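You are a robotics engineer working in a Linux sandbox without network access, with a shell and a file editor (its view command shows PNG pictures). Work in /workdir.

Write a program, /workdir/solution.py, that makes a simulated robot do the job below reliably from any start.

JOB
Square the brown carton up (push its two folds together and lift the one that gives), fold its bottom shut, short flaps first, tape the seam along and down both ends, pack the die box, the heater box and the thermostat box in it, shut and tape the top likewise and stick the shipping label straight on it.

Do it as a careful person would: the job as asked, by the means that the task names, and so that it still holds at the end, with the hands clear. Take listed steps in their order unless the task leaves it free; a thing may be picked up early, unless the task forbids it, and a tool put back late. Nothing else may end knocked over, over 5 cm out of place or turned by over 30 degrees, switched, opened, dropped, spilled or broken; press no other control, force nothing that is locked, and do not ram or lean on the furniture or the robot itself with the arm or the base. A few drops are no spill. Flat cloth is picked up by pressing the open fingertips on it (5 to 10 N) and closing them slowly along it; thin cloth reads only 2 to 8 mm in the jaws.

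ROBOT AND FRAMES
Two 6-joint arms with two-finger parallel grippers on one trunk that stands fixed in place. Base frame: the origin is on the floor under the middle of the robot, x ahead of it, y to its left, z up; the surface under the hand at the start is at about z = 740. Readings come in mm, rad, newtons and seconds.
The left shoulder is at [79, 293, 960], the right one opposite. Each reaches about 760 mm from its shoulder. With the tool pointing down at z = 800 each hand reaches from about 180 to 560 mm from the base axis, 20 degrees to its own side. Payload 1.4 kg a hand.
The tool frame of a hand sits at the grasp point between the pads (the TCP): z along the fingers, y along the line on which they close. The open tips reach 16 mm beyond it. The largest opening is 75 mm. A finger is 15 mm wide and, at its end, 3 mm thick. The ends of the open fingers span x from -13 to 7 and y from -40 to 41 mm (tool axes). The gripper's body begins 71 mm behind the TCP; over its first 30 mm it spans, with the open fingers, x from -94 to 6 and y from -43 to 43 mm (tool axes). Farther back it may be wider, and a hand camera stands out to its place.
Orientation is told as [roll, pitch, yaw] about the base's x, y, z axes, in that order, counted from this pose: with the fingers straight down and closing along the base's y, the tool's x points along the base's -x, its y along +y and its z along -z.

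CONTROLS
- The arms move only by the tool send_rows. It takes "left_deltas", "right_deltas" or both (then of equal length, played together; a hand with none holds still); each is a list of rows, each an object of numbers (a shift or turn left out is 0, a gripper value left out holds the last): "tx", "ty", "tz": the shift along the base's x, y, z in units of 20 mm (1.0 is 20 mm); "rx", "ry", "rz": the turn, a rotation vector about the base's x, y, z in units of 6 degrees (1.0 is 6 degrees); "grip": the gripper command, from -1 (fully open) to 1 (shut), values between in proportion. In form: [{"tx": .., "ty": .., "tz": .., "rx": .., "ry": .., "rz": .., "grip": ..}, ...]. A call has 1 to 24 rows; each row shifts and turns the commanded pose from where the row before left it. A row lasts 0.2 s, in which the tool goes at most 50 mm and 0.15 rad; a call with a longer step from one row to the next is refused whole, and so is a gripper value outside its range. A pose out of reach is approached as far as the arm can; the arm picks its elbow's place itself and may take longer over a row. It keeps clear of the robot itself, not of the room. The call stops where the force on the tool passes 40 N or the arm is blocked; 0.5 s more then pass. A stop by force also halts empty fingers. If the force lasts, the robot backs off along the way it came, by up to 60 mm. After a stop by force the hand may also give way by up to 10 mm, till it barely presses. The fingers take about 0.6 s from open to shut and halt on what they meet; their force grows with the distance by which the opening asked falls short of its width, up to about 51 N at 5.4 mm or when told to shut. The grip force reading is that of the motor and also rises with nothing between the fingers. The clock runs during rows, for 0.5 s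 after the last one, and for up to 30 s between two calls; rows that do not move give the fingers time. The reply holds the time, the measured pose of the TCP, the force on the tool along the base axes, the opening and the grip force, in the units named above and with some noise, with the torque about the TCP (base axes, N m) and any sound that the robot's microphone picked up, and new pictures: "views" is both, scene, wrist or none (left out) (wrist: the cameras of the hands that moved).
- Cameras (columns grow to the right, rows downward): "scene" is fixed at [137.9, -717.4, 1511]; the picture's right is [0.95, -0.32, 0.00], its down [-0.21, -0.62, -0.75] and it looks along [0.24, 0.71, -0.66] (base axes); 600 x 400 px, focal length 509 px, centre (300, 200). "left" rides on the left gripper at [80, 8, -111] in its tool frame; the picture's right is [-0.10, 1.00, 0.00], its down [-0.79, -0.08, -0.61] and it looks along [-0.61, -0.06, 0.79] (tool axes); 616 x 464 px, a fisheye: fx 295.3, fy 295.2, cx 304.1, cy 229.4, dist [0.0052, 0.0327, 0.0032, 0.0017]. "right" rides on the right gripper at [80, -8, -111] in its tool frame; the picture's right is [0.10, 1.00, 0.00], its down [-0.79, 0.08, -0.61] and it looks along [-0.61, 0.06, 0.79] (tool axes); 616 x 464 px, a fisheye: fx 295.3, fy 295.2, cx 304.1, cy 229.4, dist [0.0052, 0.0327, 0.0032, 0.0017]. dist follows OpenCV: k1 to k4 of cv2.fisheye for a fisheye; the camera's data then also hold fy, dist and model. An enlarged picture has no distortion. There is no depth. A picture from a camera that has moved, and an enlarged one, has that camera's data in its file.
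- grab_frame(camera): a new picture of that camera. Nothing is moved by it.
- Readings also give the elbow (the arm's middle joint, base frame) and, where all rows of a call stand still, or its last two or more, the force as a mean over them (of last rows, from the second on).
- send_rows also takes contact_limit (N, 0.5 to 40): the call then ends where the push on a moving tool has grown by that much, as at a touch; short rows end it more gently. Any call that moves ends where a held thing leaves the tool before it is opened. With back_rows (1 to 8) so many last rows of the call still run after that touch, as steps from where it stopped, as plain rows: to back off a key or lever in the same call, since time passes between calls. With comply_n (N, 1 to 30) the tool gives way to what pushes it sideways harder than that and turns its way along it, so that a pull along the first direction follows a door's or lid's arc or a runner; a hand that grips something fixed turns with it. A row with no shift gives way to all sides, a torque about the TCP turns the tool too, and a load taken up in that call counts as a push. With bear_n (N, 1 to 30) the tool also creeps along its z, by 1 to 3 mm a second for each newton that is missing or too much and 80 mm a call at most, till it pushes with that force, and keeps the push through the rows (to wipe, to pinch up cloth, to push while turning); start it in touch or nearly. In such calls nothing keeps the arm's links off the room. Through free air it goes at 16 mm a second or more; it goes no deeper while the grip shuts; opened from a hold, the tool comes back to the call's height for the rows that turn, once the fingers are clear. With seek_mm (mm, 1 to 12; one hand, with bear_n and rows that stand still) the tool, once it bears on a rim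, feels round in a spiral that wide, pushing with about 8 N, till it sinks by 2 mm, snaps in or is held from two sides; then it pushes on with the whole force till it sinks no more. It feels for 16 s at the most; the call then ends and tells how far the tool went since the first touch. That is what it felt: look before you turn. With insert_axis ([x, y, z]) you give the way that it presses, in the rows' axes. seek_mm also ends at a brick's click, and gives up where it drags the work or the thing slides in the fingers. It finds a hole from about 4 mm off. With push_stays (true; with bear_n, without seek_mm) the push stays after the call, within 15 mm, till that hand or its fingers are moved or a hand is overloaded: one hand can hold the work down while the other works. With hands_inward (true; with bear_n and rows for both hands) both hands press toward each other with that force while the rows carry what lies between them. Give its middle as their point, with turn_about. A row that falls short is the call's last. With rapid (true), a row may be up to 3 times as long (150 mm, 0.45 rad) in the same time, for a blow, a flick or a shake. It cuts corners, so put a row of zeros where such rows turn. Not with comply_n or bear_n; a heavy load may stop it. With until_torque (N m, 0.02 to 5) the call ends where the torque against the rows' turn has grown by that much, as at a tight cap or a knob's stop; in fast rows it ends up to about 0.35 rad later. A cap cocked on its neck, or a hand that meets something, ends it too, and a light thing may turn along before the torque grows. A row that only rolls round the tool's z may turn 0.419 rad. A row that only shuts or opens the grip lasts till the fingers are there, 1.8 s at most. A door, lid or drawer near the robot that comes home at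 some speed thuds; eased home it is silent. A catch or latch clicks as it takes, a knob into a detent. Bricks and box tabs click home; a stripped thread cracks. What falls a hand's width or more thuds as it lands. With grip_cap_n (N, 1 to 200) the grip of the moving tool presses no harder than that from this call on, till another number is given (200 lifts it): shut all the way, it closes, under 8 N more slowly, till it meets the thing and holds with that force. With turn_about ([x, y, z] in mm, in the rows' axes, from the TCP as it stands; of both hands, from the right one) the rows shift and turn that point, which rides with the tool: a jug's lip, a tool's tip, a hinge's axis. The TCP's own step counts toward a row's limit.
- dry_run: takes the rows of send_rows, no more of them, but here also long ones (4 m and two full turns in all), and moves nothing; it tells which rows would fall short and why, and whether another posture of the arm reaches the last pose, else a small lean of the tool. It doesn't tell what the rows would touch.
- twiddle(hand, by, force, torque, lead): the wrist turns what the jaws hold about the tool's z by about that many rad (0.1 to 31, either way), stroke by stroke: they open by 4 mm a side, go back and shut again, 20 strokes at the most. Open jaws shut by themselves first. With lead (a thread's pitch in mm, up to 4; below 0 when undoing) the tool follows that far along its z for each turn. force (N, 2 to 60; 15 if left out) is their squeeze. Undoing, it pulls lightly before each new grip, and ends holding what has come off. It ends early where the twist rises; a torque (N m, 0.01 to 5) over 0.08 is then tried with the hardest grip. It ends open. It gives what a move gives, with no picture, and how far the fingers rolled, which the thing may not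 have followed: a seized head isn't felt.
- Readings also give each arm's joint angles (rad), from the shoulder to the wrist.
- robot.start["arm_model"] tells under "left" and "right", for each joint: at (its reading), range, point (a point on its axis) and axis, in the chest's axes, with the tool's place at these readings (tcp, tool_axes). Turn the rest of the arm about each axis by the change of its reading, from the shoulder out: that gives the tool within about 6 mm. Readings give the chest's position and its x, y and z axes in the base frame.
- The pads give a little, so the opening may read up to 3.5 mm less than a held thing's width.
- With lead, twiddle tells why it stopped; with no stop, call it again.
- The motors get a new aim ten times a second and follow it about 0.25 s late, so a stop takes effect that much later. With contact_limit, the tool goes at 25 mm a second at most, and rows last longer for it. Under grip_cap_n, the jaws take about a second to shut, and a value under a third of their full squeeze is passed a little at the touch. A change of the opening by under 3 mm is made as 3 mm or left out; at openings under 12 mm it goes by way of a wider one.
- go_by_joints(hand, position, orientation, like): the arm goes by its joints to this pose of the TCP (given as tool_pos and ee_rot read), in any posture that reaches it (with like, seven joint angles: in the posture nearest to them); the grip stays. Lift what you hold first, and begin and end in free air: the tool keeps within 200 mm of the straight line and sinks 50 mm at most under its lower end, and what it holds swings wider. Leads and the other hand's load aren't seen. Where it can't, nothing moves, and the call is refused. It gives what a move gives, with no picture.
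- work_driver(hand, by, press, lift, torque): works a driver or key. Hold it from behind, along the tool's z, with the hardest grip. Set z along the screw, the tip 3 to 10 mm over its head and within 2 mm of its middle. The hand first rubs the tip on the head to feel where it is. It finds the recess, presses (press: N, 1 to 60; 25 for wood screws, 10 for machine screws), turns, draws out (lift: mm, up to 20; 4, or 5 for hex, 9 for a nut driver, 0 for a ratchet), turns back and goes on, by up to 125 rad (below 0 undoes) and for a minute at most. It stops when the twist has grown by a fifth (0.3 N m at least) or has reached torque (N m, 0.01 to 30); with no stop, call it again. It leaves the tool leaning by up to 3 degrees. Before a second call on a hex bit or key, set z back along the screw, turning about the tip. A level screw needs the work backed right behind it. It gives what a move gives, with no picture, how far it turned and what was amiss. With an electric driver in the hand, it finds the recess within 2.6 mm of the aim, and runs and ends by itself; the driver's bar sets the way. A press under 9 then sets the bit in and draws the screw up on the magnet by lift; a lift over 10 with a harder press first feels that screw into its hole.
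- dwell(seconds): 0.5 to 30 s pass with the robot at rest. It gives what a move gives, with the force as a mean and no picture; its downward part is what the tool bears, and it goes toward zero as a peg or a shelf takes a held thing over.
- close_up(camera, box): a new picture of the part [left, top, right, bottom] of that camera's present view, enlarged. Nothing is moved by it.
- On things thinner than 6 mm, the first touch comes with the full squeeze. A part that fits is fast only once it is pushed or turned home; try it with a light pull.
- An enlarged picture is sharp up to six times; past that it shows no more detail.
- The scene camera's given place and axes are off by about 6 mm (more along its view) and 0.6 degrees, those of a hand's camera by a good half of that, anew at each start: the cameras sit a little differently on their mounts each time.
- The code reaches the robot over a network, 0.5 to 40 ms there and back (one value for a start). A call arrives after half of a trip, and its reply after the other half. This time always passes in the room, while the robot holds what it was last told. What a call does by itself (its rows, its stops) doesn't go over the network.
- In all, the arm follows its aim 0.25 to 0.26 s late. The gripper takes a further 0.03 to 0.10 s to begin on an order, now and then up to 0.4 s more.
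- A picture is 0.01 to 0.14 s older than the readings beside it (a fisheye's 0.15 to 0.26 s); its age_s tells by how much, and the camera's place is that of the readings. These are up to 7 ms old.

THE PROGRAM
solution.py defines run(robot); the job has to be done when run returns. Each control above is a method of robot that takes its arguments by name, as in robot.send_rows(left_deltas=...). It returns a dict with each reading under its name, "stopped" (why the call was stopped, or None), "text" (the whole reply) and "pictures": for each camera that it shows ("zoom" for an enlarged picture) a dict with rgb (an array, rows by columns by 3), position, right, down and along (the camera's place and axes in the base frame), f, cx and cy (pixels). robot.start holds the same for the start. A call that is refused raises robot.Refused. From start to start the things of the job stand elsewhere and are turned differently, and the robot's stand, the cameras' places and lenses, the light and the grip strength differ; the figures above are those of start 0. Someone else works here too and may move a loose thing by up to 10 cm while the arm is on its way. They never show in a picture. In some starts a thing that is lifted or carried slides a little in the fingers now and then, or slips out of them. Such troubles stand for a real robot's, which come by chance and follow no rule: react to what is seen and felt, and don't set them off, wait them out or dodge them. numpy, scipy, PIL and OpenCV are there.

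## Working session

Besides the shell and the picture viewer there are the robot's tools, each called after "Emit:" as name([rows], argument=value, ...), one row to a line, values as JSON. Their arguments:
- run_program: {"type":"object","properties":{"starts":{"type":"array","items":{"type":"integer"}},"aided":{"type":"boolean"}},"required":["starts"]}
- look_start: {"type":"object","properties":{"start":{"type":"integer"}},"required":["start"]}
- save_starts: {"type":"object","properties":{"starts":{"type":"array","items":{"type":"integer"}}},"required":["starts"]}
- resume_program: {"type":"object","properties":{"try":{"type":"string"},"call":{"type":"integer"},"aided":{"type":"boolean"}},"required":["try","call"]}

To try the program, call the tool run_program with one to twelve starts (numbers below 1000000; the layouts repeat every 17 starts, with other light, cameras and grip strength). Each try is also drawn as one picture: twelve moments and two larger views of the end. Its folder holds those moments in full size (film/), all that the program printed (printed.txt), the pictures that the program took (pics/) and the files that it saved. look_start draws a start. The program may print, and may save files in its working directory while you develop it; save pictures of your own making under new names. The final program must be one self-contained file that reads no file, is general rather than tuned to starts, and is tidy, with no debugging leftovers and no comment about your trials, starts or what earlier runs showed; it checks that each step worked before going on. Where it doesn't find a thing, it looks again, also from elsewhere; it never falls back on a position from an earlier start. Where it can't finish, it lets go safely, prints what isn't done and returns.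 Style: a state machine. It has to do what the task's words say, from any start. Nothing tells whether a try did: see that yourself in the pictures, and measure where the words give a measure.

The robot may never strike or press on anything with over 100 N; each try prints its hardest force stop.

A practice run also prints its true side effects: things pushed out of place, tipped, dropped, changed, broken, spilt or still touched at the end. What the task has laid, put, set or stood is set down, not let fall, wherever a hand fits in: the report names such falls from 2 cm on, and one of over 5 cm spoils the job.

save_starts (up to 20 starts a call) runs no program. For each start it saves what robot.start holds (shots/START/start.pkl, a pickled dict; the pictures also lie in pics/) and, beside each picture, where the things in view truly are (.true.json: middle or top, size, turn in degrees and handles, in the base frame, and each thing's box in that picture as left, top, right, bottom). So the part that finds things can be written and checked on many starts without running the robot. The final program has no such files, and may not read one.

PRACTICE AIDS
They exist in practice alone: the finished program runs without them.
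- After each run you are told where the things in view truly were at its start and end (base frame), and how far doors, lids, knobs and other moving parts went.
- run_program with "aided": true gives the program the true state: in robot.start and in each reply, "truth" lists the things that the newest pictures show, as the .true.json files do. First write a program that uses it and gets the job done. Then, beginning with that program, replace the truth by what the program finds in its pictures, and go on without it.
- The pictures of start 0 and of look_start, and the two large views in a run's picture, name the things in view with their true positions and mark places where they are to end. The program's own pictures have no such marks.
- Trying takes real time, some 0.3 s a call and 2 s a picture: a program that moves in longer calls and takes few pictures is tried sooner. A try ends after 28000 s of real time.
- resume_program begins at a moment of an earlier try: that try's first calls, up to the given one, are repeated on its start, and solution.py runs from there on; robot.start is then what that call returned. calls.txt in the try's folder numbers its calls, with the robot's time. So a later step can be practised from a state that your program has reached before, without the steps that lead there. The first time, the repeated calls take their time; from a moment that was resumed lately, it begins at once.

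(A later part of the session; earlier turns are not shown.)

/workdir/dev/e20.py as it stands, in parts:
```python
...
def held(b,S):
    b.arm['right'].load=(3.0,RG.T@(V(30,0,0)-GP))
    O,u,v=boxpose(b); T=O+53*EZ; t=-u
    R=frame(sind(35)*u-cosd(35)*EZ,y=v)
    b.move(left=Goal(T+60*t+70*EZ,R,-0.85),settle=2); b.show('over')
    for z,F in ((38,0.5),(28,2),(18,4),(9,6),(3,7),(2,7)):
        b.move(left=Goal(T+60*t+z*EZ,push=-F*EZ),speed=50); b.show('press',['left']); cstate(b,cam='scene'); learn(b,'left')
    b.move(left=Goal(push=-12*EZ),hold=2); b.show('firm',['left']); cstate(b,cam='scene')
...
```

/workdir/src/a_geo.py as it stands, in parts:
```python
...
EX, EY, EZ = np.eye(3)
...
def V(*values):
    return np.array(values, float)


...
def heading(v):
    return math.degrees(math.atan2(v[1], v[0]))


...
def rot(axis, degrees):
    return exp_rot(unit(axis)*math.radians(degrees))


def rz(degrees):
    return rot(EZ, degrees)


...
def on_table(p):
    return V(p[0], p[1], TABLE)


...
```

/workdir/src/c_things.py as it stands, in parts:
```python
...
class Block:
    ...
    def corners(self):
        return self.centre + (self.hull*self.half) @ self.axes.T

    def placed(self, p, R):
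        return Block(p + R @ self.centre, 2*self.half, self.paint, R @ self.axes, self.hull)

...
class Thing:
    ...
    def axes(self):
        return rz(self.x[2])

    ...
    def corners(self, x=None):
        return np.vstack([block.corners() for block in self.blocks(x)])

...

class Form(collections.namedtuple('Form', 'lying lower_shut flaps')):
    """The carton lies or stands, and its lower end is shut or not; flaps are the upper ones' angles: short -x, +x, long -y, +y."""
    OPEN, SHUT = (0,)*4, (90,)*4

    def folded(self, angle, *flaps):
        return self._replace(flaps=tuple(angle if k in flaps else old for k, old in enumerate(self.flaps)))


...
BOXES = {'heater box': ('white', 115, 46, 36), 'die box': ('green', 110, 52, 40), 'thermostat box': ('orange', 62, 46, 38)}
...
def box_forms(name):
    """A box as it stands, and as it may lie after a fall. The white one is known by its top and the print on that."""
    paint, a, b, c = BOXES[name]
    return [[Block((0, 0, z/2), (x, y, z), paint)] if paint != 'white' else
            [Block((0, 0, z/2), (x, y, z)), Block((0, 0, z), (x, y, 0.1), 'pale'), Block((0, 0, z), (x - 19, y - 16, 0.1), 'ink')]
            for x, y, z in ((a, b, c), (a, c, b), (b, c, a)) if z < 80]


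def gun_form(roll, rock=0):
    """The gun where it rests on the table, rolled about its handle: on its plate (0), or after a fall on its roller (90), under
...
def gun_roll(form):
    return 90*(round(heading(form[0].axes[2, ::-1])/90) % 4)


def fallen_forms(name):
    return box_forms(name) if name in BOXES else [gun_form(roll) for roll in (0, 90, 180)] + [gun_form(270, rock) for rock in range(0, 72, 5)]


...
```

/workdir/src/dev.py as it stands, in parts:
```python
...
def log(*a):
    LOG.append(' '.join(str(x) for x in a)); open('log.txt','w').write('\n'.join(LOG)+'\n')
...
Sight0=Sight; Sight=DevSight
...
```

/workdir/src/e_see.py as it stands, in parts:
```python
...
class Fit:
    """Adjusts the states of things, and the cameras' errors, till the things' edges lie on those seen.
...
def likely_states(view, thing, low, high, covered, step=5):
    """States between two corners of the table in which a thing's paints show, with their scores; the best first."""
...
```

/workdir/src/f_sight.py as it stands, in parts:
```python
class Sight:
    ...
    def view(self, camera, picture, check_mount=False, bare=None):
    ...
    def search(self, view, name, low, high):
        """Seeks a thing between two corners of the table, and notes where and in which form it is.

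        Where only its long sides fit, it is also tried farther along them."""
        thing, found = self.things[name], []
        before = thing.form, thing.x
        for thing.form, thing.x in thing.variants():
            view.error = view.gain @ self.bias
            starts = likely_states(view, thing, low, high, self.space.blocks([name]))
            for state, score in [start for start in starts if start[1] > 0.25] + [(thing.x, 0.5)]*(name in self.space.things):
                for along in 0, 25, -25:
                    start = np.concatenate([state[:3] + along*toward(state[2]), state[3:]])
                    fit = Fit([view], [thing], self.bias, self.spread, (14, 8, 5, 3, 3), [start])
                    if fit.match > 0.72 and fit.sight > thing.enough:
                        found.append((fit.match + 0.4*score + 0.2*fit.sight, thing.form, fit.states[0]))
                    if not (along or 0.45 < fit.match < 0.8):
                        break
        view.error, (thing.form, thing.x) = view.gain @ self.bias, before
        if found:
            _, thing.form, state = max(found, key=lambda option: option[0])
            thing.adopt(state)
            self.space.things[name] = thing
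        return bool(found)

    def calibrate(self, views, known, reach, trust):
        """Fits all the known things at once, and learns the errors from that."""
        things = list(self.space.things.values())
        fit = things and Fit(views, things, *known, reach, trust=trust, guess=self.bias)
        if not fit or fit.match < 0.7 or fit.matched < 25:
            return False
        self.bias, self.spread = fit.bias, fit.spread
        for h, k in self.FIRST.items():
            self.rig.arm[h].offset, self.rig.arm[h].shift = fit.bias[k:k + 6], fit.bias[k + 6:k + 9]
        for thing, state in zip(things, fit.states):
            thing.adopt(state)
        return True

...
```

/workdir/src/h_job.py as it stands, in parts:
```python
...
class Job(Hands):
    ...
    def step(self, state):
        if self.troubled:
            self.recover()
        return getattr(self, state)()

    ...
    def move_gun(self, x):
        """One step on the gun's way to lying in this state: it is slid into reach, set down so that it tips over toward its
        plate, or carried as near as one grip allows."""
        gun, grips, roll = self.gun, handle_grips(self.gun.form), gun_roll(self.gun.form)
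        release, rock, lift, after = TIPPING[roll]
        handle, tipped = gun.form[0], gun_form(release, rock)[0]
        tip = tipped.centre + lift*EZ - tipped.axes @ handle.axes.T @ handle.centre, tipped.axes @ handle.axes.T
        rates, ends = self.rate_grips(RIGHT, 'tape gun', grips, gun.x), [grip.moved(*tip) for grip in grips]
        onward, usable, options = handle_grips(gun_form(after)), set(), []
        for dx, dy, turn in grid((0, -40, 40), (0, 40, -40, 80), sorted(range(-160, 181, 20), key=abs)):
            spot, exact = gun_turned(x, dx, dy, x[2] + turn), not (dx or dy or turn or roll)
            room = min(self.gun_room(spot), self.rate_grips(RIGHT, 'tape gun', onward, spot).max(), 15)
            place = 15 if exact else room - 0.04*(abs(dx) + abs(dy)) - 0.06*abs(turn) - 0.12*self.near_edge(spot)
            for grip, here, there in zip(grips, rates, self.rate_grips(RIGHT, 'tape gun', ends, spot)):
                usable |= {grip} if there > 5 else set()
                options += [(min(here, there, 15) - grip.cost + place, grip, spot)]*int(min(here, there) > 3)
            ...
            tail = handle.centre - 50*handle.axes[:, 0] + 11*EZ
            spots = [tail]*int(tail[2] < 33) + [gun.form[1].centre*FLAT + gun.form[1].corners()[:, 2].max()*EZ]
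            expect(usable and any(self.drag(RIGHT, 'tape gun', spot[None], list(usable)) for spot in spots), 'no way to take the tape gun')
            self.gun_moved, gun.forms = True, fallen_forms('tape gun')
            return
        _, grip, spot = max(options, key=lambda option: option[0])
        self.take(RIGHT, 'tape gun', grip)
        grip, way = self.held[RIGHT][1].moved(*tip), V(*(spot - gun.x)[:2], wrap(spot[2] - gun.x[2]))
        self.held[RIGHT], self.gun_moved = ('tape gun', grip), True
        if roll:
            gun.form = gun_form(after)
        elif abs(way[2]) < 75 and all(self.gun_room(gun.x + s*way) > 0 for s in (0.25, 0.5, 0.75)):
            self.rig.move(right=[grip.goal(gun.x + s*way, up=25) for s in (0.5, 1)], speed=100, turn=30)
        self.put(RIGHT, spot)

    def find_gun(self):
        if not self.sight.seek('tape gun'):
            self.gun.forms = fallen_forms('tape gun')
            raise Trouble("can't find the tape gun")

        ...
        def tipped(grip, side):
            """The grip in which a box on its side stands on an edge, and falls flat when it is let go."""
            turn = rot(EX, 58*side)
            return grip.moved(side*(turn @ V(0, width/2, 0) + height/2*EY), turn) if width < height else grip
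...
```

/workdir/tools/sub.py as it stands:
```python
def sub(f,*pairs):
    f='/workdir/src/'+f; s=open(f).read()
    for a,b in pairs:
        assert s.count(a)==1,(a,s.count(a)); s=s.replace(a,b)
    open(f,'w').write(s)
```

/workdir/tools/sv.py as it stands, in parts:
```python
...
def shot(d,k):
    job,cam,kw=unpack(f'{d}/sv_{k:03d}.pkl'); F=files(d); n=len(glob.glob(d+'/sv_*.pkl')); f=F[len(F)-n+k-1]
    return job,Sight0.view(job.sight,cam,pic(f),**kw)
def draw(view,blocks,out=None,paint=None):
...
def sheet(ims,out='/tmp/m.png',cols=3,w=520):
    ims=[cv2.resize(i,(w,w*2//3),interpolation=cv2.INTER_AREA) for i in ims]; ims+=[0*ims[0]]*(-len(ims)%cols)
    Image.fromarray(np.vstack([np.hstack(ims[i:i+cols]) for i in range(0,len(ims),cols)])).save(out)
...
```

```bash
cd /workdir; sed -n 140,346p src/g_skill.py
```

```text
        return states, sides, room

    def shift_carton(self, target, slack=V(15, 15, 5)):
        """Slides the carton to a place and heading; where it has stayed behind the soft arms, they then aim farther."""
        carton, last = self.carton, False
        for attempt in range(7):
            self.sight.locate('carton')
            miss = target - carton.x[:3]
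            if (np.abs(miss) < slack*max(1, attempt/3)).all():
                return
            states, sides, _ = self.way_for_carton(target + last*0.7*np.clip(miss, -12, 12))
            last = len(sides) == 6
            height = TABLE if carton.flat else carton.middle()[2] + 18
            path = [(V(x, y, height), wrap(yaw + 90*sides[0])) for x, y, yaw in states[:6]]
            lifted = [(middle + (11 if carton.flat else 4)*EZ, a) for middle, a in path]
            how = (70, 5 if sides[0] % 2 else 8, RIGHT if sides[0] == 2 else LEFT) if carton.flat else (90, 6)
            strides = [path[:1] + lifted, lifted[-1:], [lifted[-1], path[-1]]] if self.packed else [[path[0], *lifted, path[-1]]]
            self.clamp(strides, carton.reach()[sides[0] % 2] + carton.flat, *how)
            carton.x[:3] = states[5]
        raise Trouble("the carton doesn't go where it should")

    def turn_carton(self, degrees, place=None):
        """Slides the standing carton to its place, with either end toward this heading."""
        yaw = self.carton.x[2]
        self.shift_carton(V(*(self.bench if place is None else place), yaw + wrap(degrees - yaw, 180)))

    def roll_carton(self, before, height, place, form, *others):
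        """Rolls the carton a quarter turn away from the robot, into another form, and sets it down at a place.

        It is lifted by a point on its ends, so far before its middle and at this height, and swings round by its own weight.
        While both ends are open it would shear if it hung free, so then an edge stays on the table."""
        carton = self.carton
        carton.x[2] = a = wrap(carton.x[2] + 90, 180) - 90
        ahead, lying = toward(a + 90), carton.form.lying
        at = carton.place - before*ahead + height*EZ + lying*(height - 72)/tand(carton.x[3])*toward(a)
        beyond = before + (74 if not lying else 52 if carton.form.lower_shut else 121)
        clear, short, early = (18, 10, 0) if form.lower_shut else (8, 24, 25)
        end = on_table(place) + (height - early - (74 if lying else 121))*ahead + (beyond - 1)*EZ
        top = end*FLAT + (TABLE + math.hypot(beyond, height) + clear)*EZ - short*ahead
        path = [(at + s*(top - at), a) for s in np.linspace(0, 1, 4)] + [(top + s*(end - top) + lift*EZ, a) for s, lift in ((0.5, 0), (1, 0), (1, -1))]
        carton.forms = [carton.form, form, *others]
        try:
            self.clamp([path[:4], path[4:]], 104, 100, 5)
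            carton.x[:2], carton.form = place, form
        finally:
            carton.x[3], carton.doubt[3] = 90 if form.lower_shut else carton.x[3], 3 if form.lower_shut else 12
            self.lose_sight((carton.x[:2] + place)/2, (220, 300, 176))

    def lose_sight(self, place, size):
        """Till the carton is seen again, the arms keep out of all the room that it may take up."""
        self.space.things['carton'] = bulk(V(*place[:2], self.carton.x[2]), size)

    def fold(self, flap, path, rest, remedy=None):
        """One hand pushes a flap in about its crease, while the other keeps the carton from sliding; it springs back to rest.

        The path gives the fingertips' way inward and upward from the crease, and the slope and strength of their push.
        Too weak a push would slide down the flap and too strong a one over its edge, so it is suited to the flap on the way.
        The other hand stays behind the far wall; for the last flap it holds the far one down, lest the short ones jam between them."""
        rig, carton, last = self.rig, self.carton, flap == 3
        crease, inward = carton.crease(flap)
        h, a = (LEFT if inward[1] < 0 else RIGHT), heading(inward)
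        across = (carton.LONG, carton.SHORT)[flap > 1] + carton.CARD
        above, before, *way, stay = self.HOLDING if last else self.BACKING

        def spot(d, z, far=False):
            return crease + (across - d if far else d)*inward + z*EZ + 30*far*last*cross(EZ, inward)
        form, carton.form = carton.form, carton.form.folded(120, *range(flap - last, flap + 1))
        try:
            pusher = rz(a) @ self.lean(h, (22, 30, 14), [(spot(*step[:2]), a) for step in [(-25, 90), *path]])
            holder = rz(a + 180) @ self.lean(OTHER[h], (25, 33, 17), [(spot(*step[:2], True), a + 180) for step in (above, stay)])
        finally:
            carton.form = form

        def go(*steps, **how):
            rig.move(**{h: [Goal(spot(d, z), pusher, 0, push) for (d, z, push), _ in steps],
                        OTHER[h]: [Goal(spot(d, z, True), holder, 0, push) for _, (d, z, push) in steps]}, **how)

        def push(step, more=0):
            d, z, slope, force = step
            force = force*np.clip((slope - form.flaps[flap] + 5)/25, 0, 1) + more
            return (d, z, force*(cosd(slope)*inward - sind(slope)*EZ)), (*stay[:2], (0.3*last - 0.7)*force*cosd(slope)*inward - stay[2]*EZ)

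        def behind(step):
            """How far the fingertips are short of their way inward, measured from the other hand."""
            return step[0] + (rig.where(OTHER[h]) - rig.where(h)) @ inward - across + stay[0] - 2
        self.space.approach(**{h: Goal(spot(-25, 90), pusher, 0), OTHER[h]: Goal(spot(*above, True), holder, 0)})
        self.sight.recheck('carton', *HANDS)
        crease = carton.crease(flap)[0]
        go(((-22, 57, None), (*before, None)), settle=3)
        carton.forms = [form.folded(angle, flap) for angle in (rest, 0, rest/2)]
        go(*[((-12, 57, TOUCH), (d, z, -force*EZ)) for d, z, force in (*way, stay)], *map(push, path[:3]), speed=60)
        more = 0
        for done, step in zip(path[2:-3], path[3:-2]):
            more += 0.1*np.clip(behind(done), -15, 15)
            go(push(step, more), speed=60)
        expect(behind(path[-3]) < 27, "the flap doesn't give", remedy)
        go(*map(push, path[-2:]), speed=60, hold=10*(flap > 1))
        expect(norm(rig.lag(h)) < 20 and abs(behind(path[-1])) < 17, "the flap doesn't go down", remedy)
        go(((50, 22, TOUCH), (*(way or [stay])[-1][:2], TOUCH)), ((35, 55, TOUCH), (*before, TOUCH)), speed=80)
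        go(((25, 90, None), (*above, None)))
        carton.form, carton.forms = carton.forms[0], []

    def rate_grips(self, h, name, grips, x):
        """How well a thing in this state can be taken with each grip."""
        at, R = (np.array([getattr(grip, part) for grip in grips]) for part in ('at', 'R'))
        at, R, gaps = on_table(x) + at @ rz(x[2]).T, rz(x[2]) @ R, np.array([grip.opening for grip in grips])
        rate = np.zeros(len(grips))
        for gap in set(gaps):
            k = gaps == gap
            rate[k] = np.min([self.space.rate(h, at[k] - back*R[k, :, 2], R[k], TCP, gap=gap, without=[name]) for back in (0, 35, 70)], 0)
        return rate

    def grasp(self, h, name, grip):
        rig, arm, thing = self.rig, self.rig.arm[h], self.things[name]
        self.space.approach(**{h: grip.goal(thing.x, back=70, gap=grip.opening)})
        self.sight.recheck(name, h)
        rig.move(**{h: grip.goal(thing.x, back=30)}, settle=2)
        rig.move(**{h: grip.goal(thing.x, push=TOUCH)}, speed=80)
        if norm(rig.lag(h, TCP)) > 7:
            rig.steer(h, [], TCP)
            rig.move(**{h: grip.goal(thing.x, push=TOUCH)})
        expect(norm(rig.lag(h, TCP)) < 13, f"the hand doesn't get down to the {name}")
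        rig.move(**{h: Goal(gap=0, push=TOUCH)}, hold=7, cap=grip.squeeze)
        if not -6 < rig.gap(h) - grip.width < 4:
            rig.move(**{h: Goal(gap=grip.opening, push=TOUCH)}, hold=3, cap=200)
            raise Trouble(f"the {name} isn't in the fingers")
        off = grip.R.T @ (thing.axes.T @ (rig.where(h, TCP) - thing.place) - grip.at)
        grip = grip.moved(grip.R @ (off*V(1, 0, 1)))
        balls = thing.balls()
        arm.held = np.column_stack([(balls[:, :3] - grip.at) @ grip.R, balls[:, 3]])
        arm.load = thing.weight, arm.held[:, :3].mean(0)
        self.held[h] = name, grip
        del self.space.things[name]

    def take(self, h, name, grip):
        self.grasp(h, name, grip)
        self.rig.move(**{h: self.held[h][1].goal(self.things[name].x, up=25)}, speed=100)

    def feel_grip(self, h):
        name, grip = self.held[h]
        expect(self.rig.gap(h) > grip.width - 8, f'the {name} has slipped out of the fingers')
        return name, grip

    def check_grip(self, h, form, *cameras):
        """Looks how a held thing sits in the fingers by now."""
        name, grip = self.feel_grip(h)
        tcp, R = self.rig.pose(h)
        axes = R @ grip.R.T
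        seen = self.sight.check_hold(h, form, tcp - axes @ grip.at, axes, (5, 1.5, 5, 0.7, 5, 0.7), *cameras)
        if seen is not None:
            origin, axes = seen
            self.held[h] = name, Grip(axes.T @ (tcp - origin), axes.T @ R, grip.width, grip.opening, grip.squeeze)

    def lower(self, h, goals):
        """Takes what a hand holds down through these goals, till it bears on something; returns how far above the last it is."""
        rig = self.rig
        free = rig.force(h)[2]
        for k, goal in enumerate(goals + goals[-1:]*3):
            if k >= len(goals):
                if rig.lag(h, TCP)[2] < 4:
                    break
                rig.steer(h, [EX, EY], TCP, 0.8)
            rig.move(**{h: goal}, speed=50)
            if rig.force(h)[2] - free > 9 and rig.lag(h, TCP)[2] > 3:
                break
        self.feel_grip(h)
        return (rig.where(h, TCP) - goals[-1].at)[2]

    def let_go(self, h, gap):
        name, _ = self.held.pop(h)
        arm = self.rig.arm[h]
        arm.held, arm.load = np.zeros((0, 4)), None
        self.rig.move(**{h: Goal(gap=gap, push=TOUCH)}, hold=3, cap=200)
        return name

    def put(self, h, x):
        """Sets what a hand holds down on the table."""
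        grip = self.held[h][1]
        self.space.approach(**{h: grip.goal(x, up=42)})
        self.rig.move(**{h: grip.goal(x, up=34)}, settle=3)
        self.lower(h, [grip.goal(x, up=up, push=TOUCH) for up in (20, 8, -2)])
        self.leave(h, x)

    def leave(self, h, x):
        name, grip = self.held[h]
        self.things[name].x, self.space.things[name] = x, self.things[name]
        self.let_go(h, grip.opening)
        self.rig.move(**{h: grip.goal(x, back=70)})

    def back_off(self):
        """Takes both hands off whatever they touch; what they have lost is noted as lying about."""
        for h, (name, grip) in list(self.held.items()):
            if self.rig.gap(h) < grip.width - 8:
                self.space.things[self.let_go(h, grip.opening)] = self.things[name]
                self.things[name].forms = fallen_forms(name)
        goals = {}
        for h in HANDS:
            at, R = self.rig.where(h), self.rig.wanted(h)[1]
            away = unit((at - self.carton.place)*FLAT)
            ways = np.array([at + far*unit(way) for far in (100, 70, 35, 10) for way in (-R[:, 2], EZ - R[:, 2], EZ, EZ + away, EZ - unit(at*EY))])
            q, margin = self.rig.arm[h].solve(ways - R @ TIP, np.array([R]*len(ways)))
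            worth = np.minimum(np.minimum(margin, self.space.room({h: q})), 15) - 0.7*np.arange(len(ways))
            goals[h] = [Goal(at, push=TOUCH), Goal(ways[np.argmax(worth)])]
        self.rig.move(**goals, speed=100)
        self.rig.realign()
```

```bash
cd /workdir; cat > tools/prop.py <<'E'
exec(open('/workdir/tools/sv.py').read())
import sys,time
from multiprocessing import Pool
cv2.setNumThreads(1)
class Propped(Thing):
    def __init__(self, form, gloss):
        super().__init__(form, doubt=(15, 15, 10, 15, 10), gloss=gloss)
    def leaning(self, x):
        R, middle = rot(EY, x[4]) @ rot(EX, x[3]), self.form[1].centre
        parts = [part.placed(middle - R @ middle, R) for part in self.form]
        return [part.placed(-min(part.corners()[:, 2].min() for part in parts)*EZ, np.eye(3)) for part in parts]
    def blocks(self, x=None):
        x = self.x if x is None else x
        return [part.placed(on_table(x), rz(x[2])) for part in self.leaning(x)]
def one(a):
    r,k=a; job,view=shot('runs/'+r,k); S=job.sight; thing=S.things['tape gun']; x0=thing.x.copy(); res=[]; t=time.time()
    F=fallen_forms('tape gun')
    for i,form in enumerate(F):
        thing.form,thing.x=form,x0
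        view.error=view.gain@S.bias
        for state,score in likely_states(view,thing,x0[:2]-150,x0[:2]+150,S.space.blocks(['tape gun'])):
          if score>0.25:
            fit=Fit([view],[thing],S.bias,S.spread,(14,8,5,3,3),[state])
            if fit.sight>0.5: res.append((fit.match+0.4*score+0.2*fit.sight,i,score,fit.match,fit.sight,fit.states[0]))
    res.sort(key=lambda r:-r[0]); t1=time.time(); out=[]
    for rr in res[:5]:
        for lean in (-20,0,20):
            p=Propped(F[rr[1]],thing.gloss)
            fit=Fit([view],[p],S.bias,S.spread,(20,14,8,5,3,3),[V(*rr[5],lean,0)])
            out.append((fit.match,fit.sight,rr[1],lean,fit.states[0],p.blocks(fit.states[0]),view.error.copy()))
    out.sort(key=lambda r:-r[0]-0.2*r[1])
    if not out: return f'{r}#{k} none',draw(view,[])
    view.error=out[0][6]
    return (f'{r}#{k} {t1-t:.0f}s {time.time()-t1:.0f}s rigid f{res[0][1]} m{res[0][3]:.2f} '+' | '.join(f'f{o[2]} l{o[3]} m{o[0]:.2f} s{o[1]:.2f} {o[4].round()} h{o[5][0].centre.round()}' for o in out[:2])),draw(view,out[0][5])
A=[(a.split(':')[0],int(k)) for a in sys.argv[1:] for k in a.split(':')[1].split(',')]
ims=[]
for o,im in Pool(2).imap(one,A): print(o); ims.append(im)
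sheet(ims)
E
python tools/prop.py 116_start48:76,77,79,87,89,91,93,94,103
```

```text
116_start48#76 6s 1s rigid f17 m0.39 f7 l0 m1.01 s0.61 [ 607. -432.   97.   33.  -18.] h[ 631. -516.  779.] | f3 l20 m1.00 s0.62 [ 613. -431.  108.   31.   -1.] h[ 630. -517.  779.]
116_start48#77 5s 1s rigid f15 m0.56 f3 l20 m0.73 s0.87 [ 614. -434.  108.   31.    1.] h[ 631. -520.  782.] | f4 l20 m0.73 s0.87 [ 612. -434.  106.   31.   -4.] h[ 632. -520.  782.]
116_start48#79 6s 1s rigid f3 m0.62 f3 l20 m0.79 s0.91 [ 627. -435.  105.   25.    2.] h[ 642. -522.  785.] | f4 l0 m0.78 s0.93 [ 626. -435.  103.   25.   -2.] h[ 642. -522.  785.]
116_start48#87 6s 1s rigid f4 m0.91 f3 l0 m1.02 s0.67 [ 624. -442.   94.   17.    2.] h[ 623. -531.  783.] | f3 l20 m1.02 s0.67 [ 623. -442.   94.   18.    2.] h[ 623. -530.  783.]
116_start48#89 6s 1s rigid f3 m0.40 f17 l0 m0.56 s0.91 [ 550. -376.  -16.    8.    4.] h[ 530. -387.  912.] | f17 l20 m0.54 s0.92 [ 553. -380.  -15.   11.    3.] h[ 530. -395.  909.]
116_start48#91 6s 1s rigid f3 m0.45 f3 l20 m0.83 s0.96 [ 591. -417.   89.   29.    1.] h[ 579. -504.  782.] | f4 l20 m0.82 s0.96 [ 590. -417.   86.   29.   -3.] h[ 579. -504.  782.]
116_start48#93 6s 1s rigid f17 m0.52 f3 l0 m0.87 s0.97 [ 583. -416.   88.   31.   -0.] h[ 569. -503.  779.] | f3 l20 m0.87 s0.97 [ 583. -416.   88.   31.   -0.] h[ 569. -503.  779.]
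116_start48#94 6s 1s rigid f3 m0.45 f3 l20 m0.87 s0.95 [ 597. -433.   87.   28.    2.] h[ 584. -520.  784.] | f4 l0 m0.87 s0.95 [ 595. -432.   85.   27.   -3.] h[ 583. -520.  784.]
116_start48#103 6s 1s rigid f14 m0.37 f7 l20 m0.89 s0.91 [ 586. -416.   80.   31.  -18.] h[ 583. -504.  778.] | f4 l20 m0.87 s0.92 [ 591. -416.   88.   30.   -5.] h[ 583. -503.  778.]
```

View /tmp/m.png

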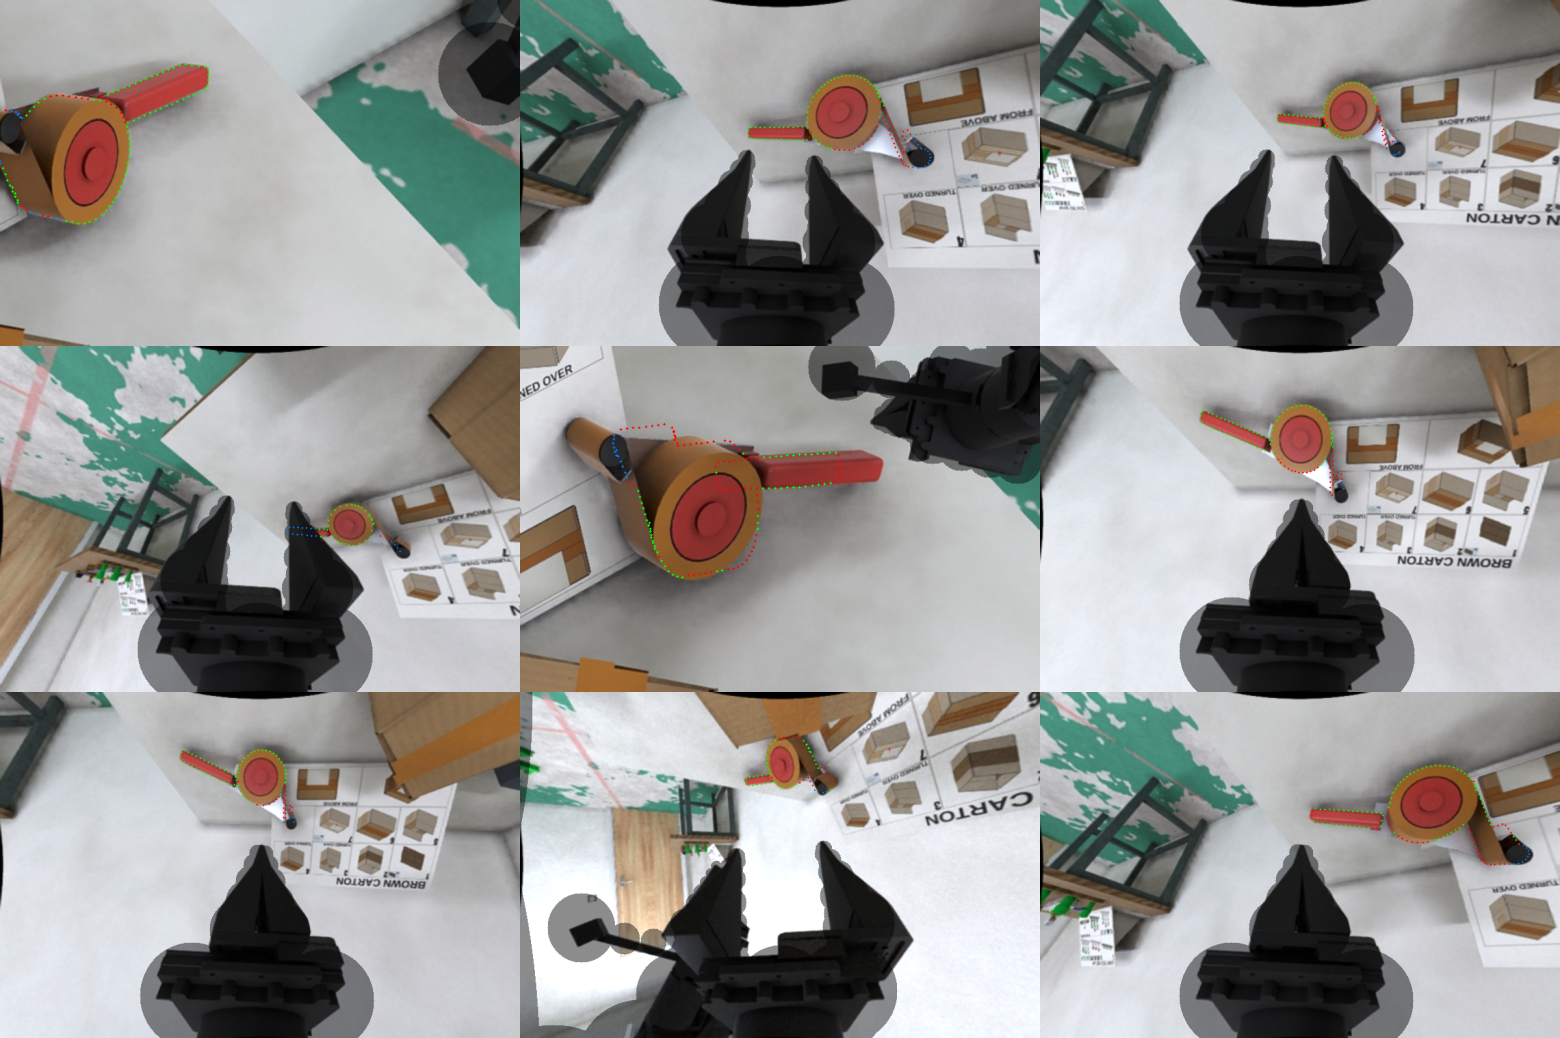

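```bash
cd /workdir; python - <<'E'
exec(open('tools/sub.py').read())
sub('c_things.py',('''class Form(collections''','''class Propped(Thing):
    """A fallen gun that leans on something; x also holds how far it is rolled about its handle and rocked off its form."""

    def __init__(self, form):
        super().__init__(form, doubt=(15, 15, 10, 15, 10))

    def leaning(self, x):
        handle, roll = self.form[:2]
        R = rot(EY, x[4]) @ rot(handle.axes[:, 0], x[3])
        parts = [part.placed(roll.centre - R @ roll.centre, R) for part in self.form]
        low = min(part.corners()[:, 2].min() for part in parts)
        return [part.placed(-low*EZ, np.eye(3)) for part in parts]

    def blocks(self, x=None):
        x = self.x if x is None else x
        return [part.placed(on_table(x), rz(x[2])) for part in self.leaning(x)]


class Form(collections'''))
sub('f_sight.py',('''        thing, found = self.things[name], []
''','''        thing, tried = self.things[name], []
'''),('''                    if fit.match > 0.72 and fit.sight > thing.enough:
                        found.append((fit.match + 0.4*score + 0.2*fit.sight, thing.form, fit.states[0]))
''','''                    if fit.sight > thing.enough:
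                        tried.append((fit.match + 0.4*score + 0.2*fit.sight, thing.form, fit.states[0], fit.match))
'''),('''        view.error, (thing.form, thing.x) = view.gain @ self.bias, before
        if found:
            _, thing.form, state = max(found, key=lambda option: option[0])
''','''        tried.sort(key=lambda option: -option[0])
        found = [(form, state) for _, form, state, match in tried if match > 0.72]
        if name == 'tape gun' and thing.forms and not found:
            found = self.search_propped(view, [option[1:3] for option in tried[:8]])
        view.error, (thing.form, thing.x) = view.gain @ self.bias, before
        if found:
            thing.form, state = found[0]
'''),('''    def calibrate(self''','''    def search_propped(self, view, guesses):
        """The forms and states near these in which the gun shows as it leans on something; the best first."""
        fits = [Fit([view], [Propped(form)], self.bias, self.spread, (20, 14, 8, 5, 3, 3), [V(*state, lean, 0)])
                for form, state in guesses for lean in (-25, 0, 25)]
        return [(fit.things[0].leaning(fit.states[0]), fit.states[0][:3])
                for fit in sorted(fits, key=lambda fit: -fit.match - 0.2*fit.sight) if fit.match > 0.78 and fit.sight > 0.6]

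    def calibrate(self'''))
sub('h_job.py',('''        tip = tipped.centre + lift*EZ - tipped.axes @ handle.axes.T @ handle.centre, tipped.axes @ handle.axes.T
''','''        righted = rot(EY, -heading(handle.axes[::2, 0])) @ rot(EX, roll)
        tip = tipped.centre + lift*EZ - tipped.axes @ righted.T @ handle.centre, tipped.axes @ righted.T
'''),('''        self.held[RIGHT], self.gun_moved = ('tape gun', grip), True
        if roll:
            gun.form = gun_form(after)
        elif abs(way[2]) < 75''','''        self.held[RIGHT], self.gun_moved, gun.form = ('tape gun', grip), True, gun_form(after)
        if not roll and abs(way[2]) < 75'''))
E
cat > tools/gunsearch.py <<'E'
exec(open('/workdir/tools/sv.py').read())
import sys,time,re
from multiprocessing import Pool
cv2.setNumThreads(1)
def one(a):
    r,k=a; job,view=shot('runs/'+r,k); S=job.sight; thing=S.things['tape gun']; t=time.time(); used=[]
    thing.forms=fallen_forms('tape gun'); o=S.search_propped
    S.search_propped=lambda *a:(used.append(1),o(*a))[1]
    ok=Sight0.search(S,view,'tape gun',thing.x[:2]-150,thing.x[:2]+150); h=thing.form[0]
    return f"{r}#{k} {time.time()-t:.0f}s {'P' if used else 'r'} "+(f"{thing.x.round()} roll {heading(h.axes[2,::-1])%360:.0f} pitch {heading(h.axes[::2,0]):.0f}" if ok else '-')
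A=[(a.split(':')[0],int(k)) for a in sys.argv[1:] for k in a.split(':')[1].split(',')]
for o in Pool(2).imap(one,A): print(o)
E
python - <<'E'
exec(open('/workdir/tools/sv.py').read())
for f in fallen_forms('tape gun'):
    h=f[0]; r=rot(EY, -heading(h.axes[::2, 0])) @ rot(EX, gun_roll(f)); print(round(abs(r-h.axes).max(),4),end=' ')
E
python tools/gunsearch.py 116_start48:75,76,77,79,87,89,91,93,94,103; nproc
```

```text
0.0 0.0 0.0 0.0 0.0 0.0 0.0 0.0 0.0 0.0 0.0 0.0 0.0 0.0 0.0 0.0 0.0 0.0 116_start48#75 9s P [ 607. -432.   96.] roll 303 pitch 19
116_start48#76 8s P [ 607. -432.   96.] roll 303 pitch 19
116_start48#77 8s P -
116_start48#79 8s P [ 620. -435.   95.] roll 302 pitch 17
116_start48#87 7s r [ 630. -443.   97.] roll 270 pitch 17
116_start48#89 8s P -
116_start48#91 5s P [ 585. -416.   78.] roll 300 pitch 18
116_start48#93 7s P [ 575. -415.   76.] roll 303 pitch 19
116_start48#94 5s P [ 591. -431.   77.] roll 298 pitch 18
116_start48#103 6s P [ 585. -416.   79.] roll 302 pitch 20
2
```

```bash
cd /workdir; python - <<'E' > /tmp/cands.txt
import glob,re
out=[]
for d in sorted(glob.glob('runs/11[0456]_start*')):
    if d.endswith('116_start48'): continue
    try: L=open(d+'/log.txt').read().split('\n')
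    except: continue
    st=None; pend=[]
    for l in L:
        if l.startswith('==='): st=l.split()[1]; pend=[]
        m=re.search(r'pic#(\d+)',l)
        if m and st in('ready_gun','return_gun'): pend.append(int(m.group(1)))
        if 'RECHECK' in l: pend=[]
        if 'LOCATE tape gun' in l:
            if len(pend)>1: print(d[5:]+':'+','.join(map(str,pend)), l.strip())
            pend=[]
E
cat /tmp/cands.txt | cut -c1-120
```

```text
110_start17:70,71 LOCATE tape gun x=[ 461. -409.   59.] err=?
110_start17:73,74,75,76 LOCATE tape gun x=[ 398. -607.  182.] err=[-3.4 -2.4  4.9]
110_start17:78,79,80,81,82,83,84,85,86,87 LOCATE tape gun x=[ 436. -477.  179.] err=[ 60.  194.7 -11. ]
110_start17:89,90,91,92,93,94,95,96,97,98,99,100,101 LOCATE tape gun x=[ 436. -477.  179.] err=[ 60.  194.7 -11. ]
110_start17:103,104,105,106,107,108,109,110,111,112,113,114,115 LOCATE tape gun x=[ 436. -477.  179.] err=[ 60.  194.7 -
110_start17:117,118,119,120,121,122,123,124,125,126,127,128,129 LOCATE tape gun x=[ 436. -477.  179.] err=[ 60.  194.7 -
110_start17:131,132,133,134,135,136,137,138,139,140,141,142,143 LOCATE tape gun x=[ 436. -477.  179.] err=[ 60.  194.7 -
114_start41:10,11,12 LOCATE tape gun x=[ 381. -511.   12.] err=[-5.5 -9.6  0.5]
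114_start41:14,15,16 LOCATE tape gun x=[ 404. -524.   45.] err=[ 2.5 -3.2 -0.1]
114_start41:184,185 LOCATE tape gun x=[ 398. -529.   46.] err=[-0.5 -6.2  0.1]
114_start41:187,188,189 LOCATE tape gun x=[ 394. -511.   12.] err=[ 4.  -2.4 -0.8]
114_start43:161,162,163,164,165,166 LOCATE tape gun x=[ 590. -417.  110.] err=?
115_start46:55,56,57,58,59 LOCATE tape gun x=[ 641. -293.  101.] err=?
115_start46:63,64 LOCATE tape gun x=[ 557. -284.  109.] err=?
116_start50:66,67,68,69,70,71 LOCATE tape gun x=[ 515. -465.  114.] err=[-1.3 -1.6  0.6]
116_start50:78,79,80 LOCATE tape gun x=[ 488. -528.  103.] err=[ 0.6 -8.4  2.5]
116_start57:67,68,69,70,71,72,73 LOCATE tape gun x=[ 686. -395.  100.] err=?
```

```bash
cd /workdir; python tools/gunsearch.py 114_start43:161,162,163,164,165,166 115_start46:55,56,57,58,59,63,64 116_start50:66,67,68,69,70,71,78,79,80 116_start57:67,68,69,70,71,72,73 110_start17:78,79,80,81,82
```

```text
114_start43#161 6s P -
114_start43#162 8s P -
114_start43#163 8s P -
114_start43#164 8s P -
114_start43#165 7s P -
114_start43#166 7s P -
115_start46#55 6s P -
115_start46#56 7s P -
115_start46#57 5s P -
115_start46#58 7s P -
115_start46#59 5s P -
115_start46#63 4s P -
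115_start46#64 8s r [ 557. -284.  109.] roll 0 pitch 0
116_start50#66 5s P -
116_start50#67 5s P -
116_start50#68 7s P -
116_start50#69 6s P -
116_start50#70 7s P -
116_start50#71 6s P -
116_start50#78 9s P [ 458. -516.   89.] roll 322 pitch -37
116_start50#79 8s P [ 458. -516.   89.] roll 322 pitch -37
116_start50#80 7s r [ 488. -528.  103.] roll 0 pitch 0
116_start57#67 5s P -
116_start57#68 5s P -
116_start57#69 6s P -
116_start57#70 9s P -
116_start57#71 5s P -
116_start57#72 5s P -
116_start57#73 8s P [ 671. -381.  106.] roll 298 pitch 2multiprocessing.pool.RemoteTraceback: 
"""
Traceback (most recent call last):
  File "/workdir/tools/gunsearch.py", line 9, in one
    ok=Sight0.search(S,view,'tape gun',thing.x[:2]-150,thing.x[:2]+150); h=thing.form[0]
  File "<string>", line 1122, in search
  File "<string>", line 2493, in __init__
  File "<string>", line 986, in __init__
  File "<string>", line 986, in <genexpr>
  File "<string>", line 460, in likeness
AttributeError: 'Thing' object has no attribute 'gloss'
"""

The above exception was the direct cause of the following exception:

Traceback (most recent call last):
  File "/workdir/tools/gunsearch.py", line 12, in <module>
    for o in Pool(2).imap(one,A): print(o)
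             ~~~~~~~~~~~~^^^^^^^
AttributeError: 'Thing' object has no attribute 'gloss'
```

```bash
cd /workdir; python tools/prop.py 116_start50:78,80 116_start57:73 114_start43:166 116_start50:71 115_start46:59; grep -n -A12 "pic#73 " runs/116_start57/log.txt | cut -c1-170
```

```text
116_start50#78 5s 1s rigid f17 m0.52 f16 l20 m0.76 s0.70 [ 455. -513.   78.   26.  -23.] h[ 488. -586.  856.] | f8 l20 m0.70 s0.71 [ 466. -512.   97.   26.   10.] h[ 490. -587.  850.]
116_start50#80 7s 1s rigid f0 m0.93 f0 l-20 m0.93 s1.00 [ 488. -529.  103.    0.    1.] h[ 524. -609.  770.] | f0 l0 m0.93 s1.00 [ 487. -529.  103.    0.    1.] h[ 524. -609.  770.]
116_start57#73 5s 1s rigid f2 m0.49 f6 l20 m0.79 s0.91 [ 672. -382.  109.   27.    4.] h[ 707. -462.  818.] | f6 l0 m0.77 s0.93 [ 673. -381.  110.   28.    1.] h[ 708. -462.  811.]
114_start43#166 6s 1s rigid f17 m0.56 f17 l-20 m0.62 s1.00 [ 527. -435.   41.  -26.  -16.] h[ 458. -432.  876.] | f15 l-20 m0.60 s1.00 [ 526. -432.   36.  -25.   -6.] h[ 460. -429.  878.]
116_start50#71 4s 1s rigid f17 m0.32 f16 l20 m0.51 s0.95 [ 474. -391.  -70.   49.   -6.] h[ 387. -380.  854.] | f14 l-20 m0.49 s1.00 [ 465. -429.  -50.  -11.   11.] h[ 457. -393.  901.]
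115_start46#59 none
413:[336] pic#73 scene C[468,-78,861]y138t90 fb=90 kb=90 lb=90 lw=87 rb=90
414-   LOCATE tape gun x=[ 686. -395.  100.] err=?
415-[337] t631 drag:1757<<genexpr>:1809<move_gun:1809<bring | r [ 662 -360 836] e[-8.8 0.8 -6.8] r2 F[-6 -0 0] g0
416-[338] pic#74 right C[468,-78,861]y138t90 fb=90 kb=90 lb=90 lw=87 rb=90
417-   RECHECK tape gun x=[ 689. -392.   98.] err=[ 5.5 -1.8 -1.8] m0.82 s0.67 n87
418-[340] t633 drag:1759<<genexpr>:1809<move_gun:1809<bring | r [ 673 -360 807] e[ 2.1 0.5 -0.8] r0 F[-3 -0 -0] g0
419-[341] t634 drag:1759<<genexpr>:1809<move_gun:1809<bring | r [ 670 -361 806] e[-0.8 -0.5 -1.6] r0 F[-2 -0 -1] g0
420-[341] t634 drag:1759<<genexpr>:1809<move_gun:1809<bring | r [ 670 -361 806] e[-0.8 -0.5 -1.6] r0 F[-2 -0 -1] g0
421-[342] t635 drag:1760<<genexpr>:1809<move_gun:1809<bring | r [ 674 -361 801] e[ 3.9 -0.7 7.5] r1 F[-0 -0 3] g0
422-[343] t636 press:1316<drag:1761<<genexpr>:1809<move_gun | r [ 673 -361 799] e[ 2.5 -0.6 5.7] r1 F[-1 -1 12] g0
423-[344] t637 press:1319<drag:1761<<genexpr>:1809<move_gun | r [ 674 -361 800] e[ 3.4 -0.5 1.3] r1 F[ 1 -0 5] g0
424-[345] t638 press:1316<drag:1761<<genexpr>:1809<move_gun | r [ 674 -361 800] e[ 3.3 -0.5 1.5] r1 F[2 0 2] g0
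425-[346] t639 press:1319<drag:1761<<genexpr>:1809<move_gun | r [ 674 -361 800] e[ 3.3 -0.6 -0 ] r1 F[-1 -0 2] g0
```

View /tmp/m.png

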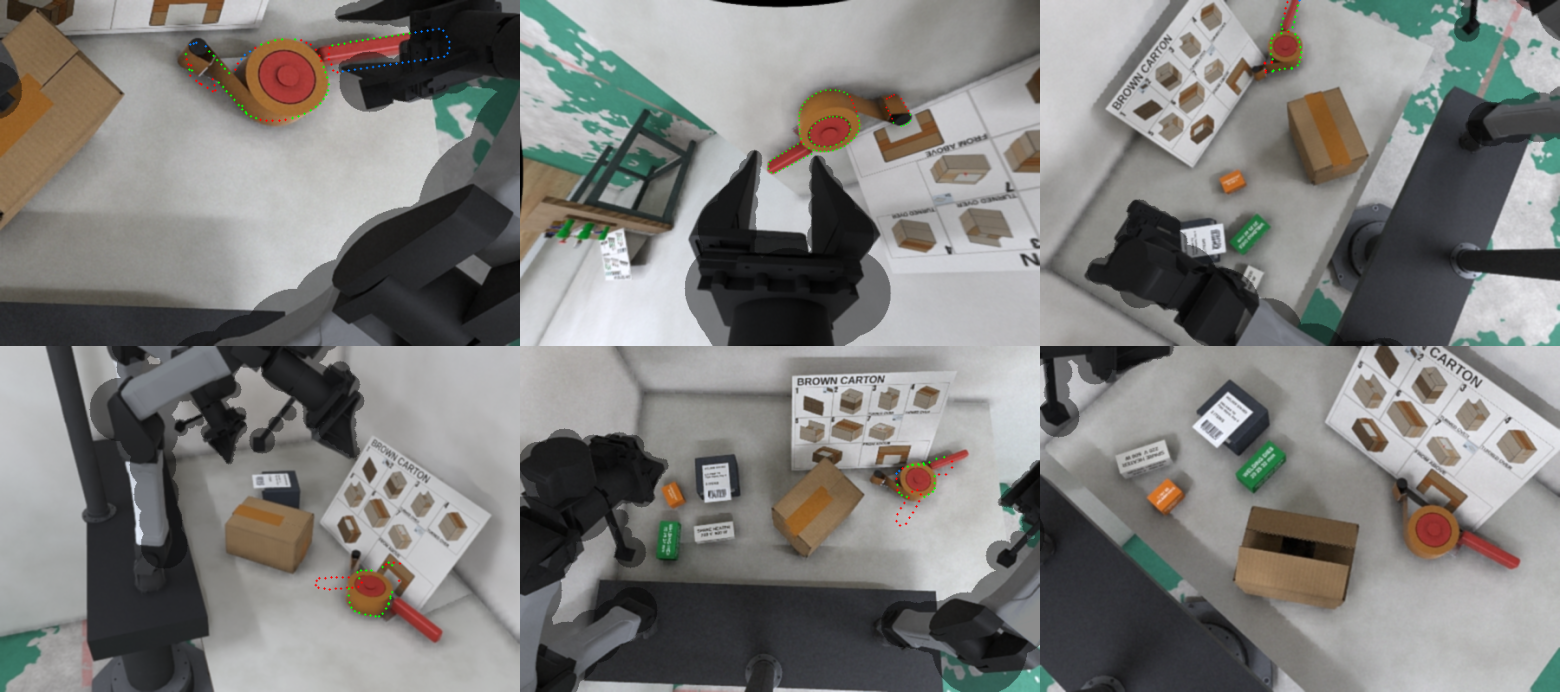

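```bash
cd /workdir; cp src/h_job.py /tmp/h_job_new.py; mkdir -p /tmp/b116; tar xzf bak/src_116.tgz -C /tmp/b116; find /tmp/b116 -name 'f_sight.py'; cp $(find /tmp/b116 -name f_sight.py) src/f_sight.py; cp $(find /tmp/b116 -name c_things.py) src/c_things.py
python - <<'E'
exec(open('tools/sub.py').read())
sub('c_things.py',('''def fallen_forms(name):
    return box_forms(name) if name in BOXES else [gun_form(roll) for roll in (0, 90, 180)] + [gun_form(270, rock) for rock in range(0, 72, 5)]
''','''def fallen_forms(name, step=60):
    """How a thing may rest after a fall. The gun may also lean on something, rolled by a multiple of step."""
    if name in BOXES:
        return box_forms(name)
    return [gun_form(roll) for roll in sorted({90, *range(0, 360, step)} - {270})] + [gun_form(270, rock) for rock in range(0, 72, 5)]
'''))
sub('h_job.py',('''            self.gun.forms = fallen_forms('tape gun')
            raise''','''            self.gun.forms = fallen_forms('tape gun', 15)
            raise'''))
E
sed -i 's/; o=S.search_propped//; /S.search_propped=/d; s/thing.x\[:2\]-150,thing.x\[:2\]+150/thing.x[:2]-W,thing.x[:2]+W/; s/^def one/W=int(os.environ.get("W",150)); STEP=int(os.environ.get("STEP",60))\ndef one/; s/fallen_forms(.tape gun.)/fallen_forms("tape gun",STEP)/' tools/gunsearch.py
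python tools/gunsearch.py 116_start48:75,76,77,79,87,89,91,93,94,103 116_start50:78,80 116_start57:73;  STEP=15 python tools/gunsearch.py 116_start48:76,77,79,87,89,91,93,94,103 116_start50:78,80 116_start57:73
```

```text
/tmp/b116/src/f_sight.py
116_start48#75 7s r [ 610. -431.   97.] roll 300 pitch 20
116_start48#76 7s r [ 610. -431.   97.] roll 300 pitch 20
116_start48#77 7s r -
116_start48#79 5s r -
116_start48#87 5s r [ 630. -443.   97.] roll 270 pitch 17
116_start48#89 7s r -
116_start48#91 5s r [ 586. -415.   79.] roll 300 pitch 20
116_start48#93 5s r [ 580. -416.   77.] roll 300 pitch 20
116_start48#94 6s r [ 596. -429.   81.] roll 300 pitch 20
116_start48#103 6s r [ 592. -416.   79.] roll 300 pitch 20
116_start50#78 5s r -
116_start50#80 6s r [ 488. -528.  103.] roll 0 pitch 0
116_start57#73 4s r -
116_start48#76 10s r [ 610. -431.   97.] roll 300 pitch 20
116_start48#77 11s r -
116_start48#79 12s r -
116_start48#87 12s r [ 630. -443.   97.] roll 270 pitch 17
116_start48#89 9s r -
116_start48#91 12s r [ 585. -414.   77.] roll 315 pitch 18
116_start48#93 11s r [ 577. -415.   76.] roll 315 pitch 18
116_start48#94 13s r [ 596. -429.   81.] roll 300 pitch 20
116_start48#103 14s r [ 592. -416.   79.] roll 300 pitch 20
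116_start50#78 10s r [ 482. -519.  103.] roll 15 pitch 4
116_start50#80 11s r [ 488. -528.  103.] roll 0 pitch 0
116_start57#73 8s r [ 676. -382.  107.] roll 315 pitch 18
```

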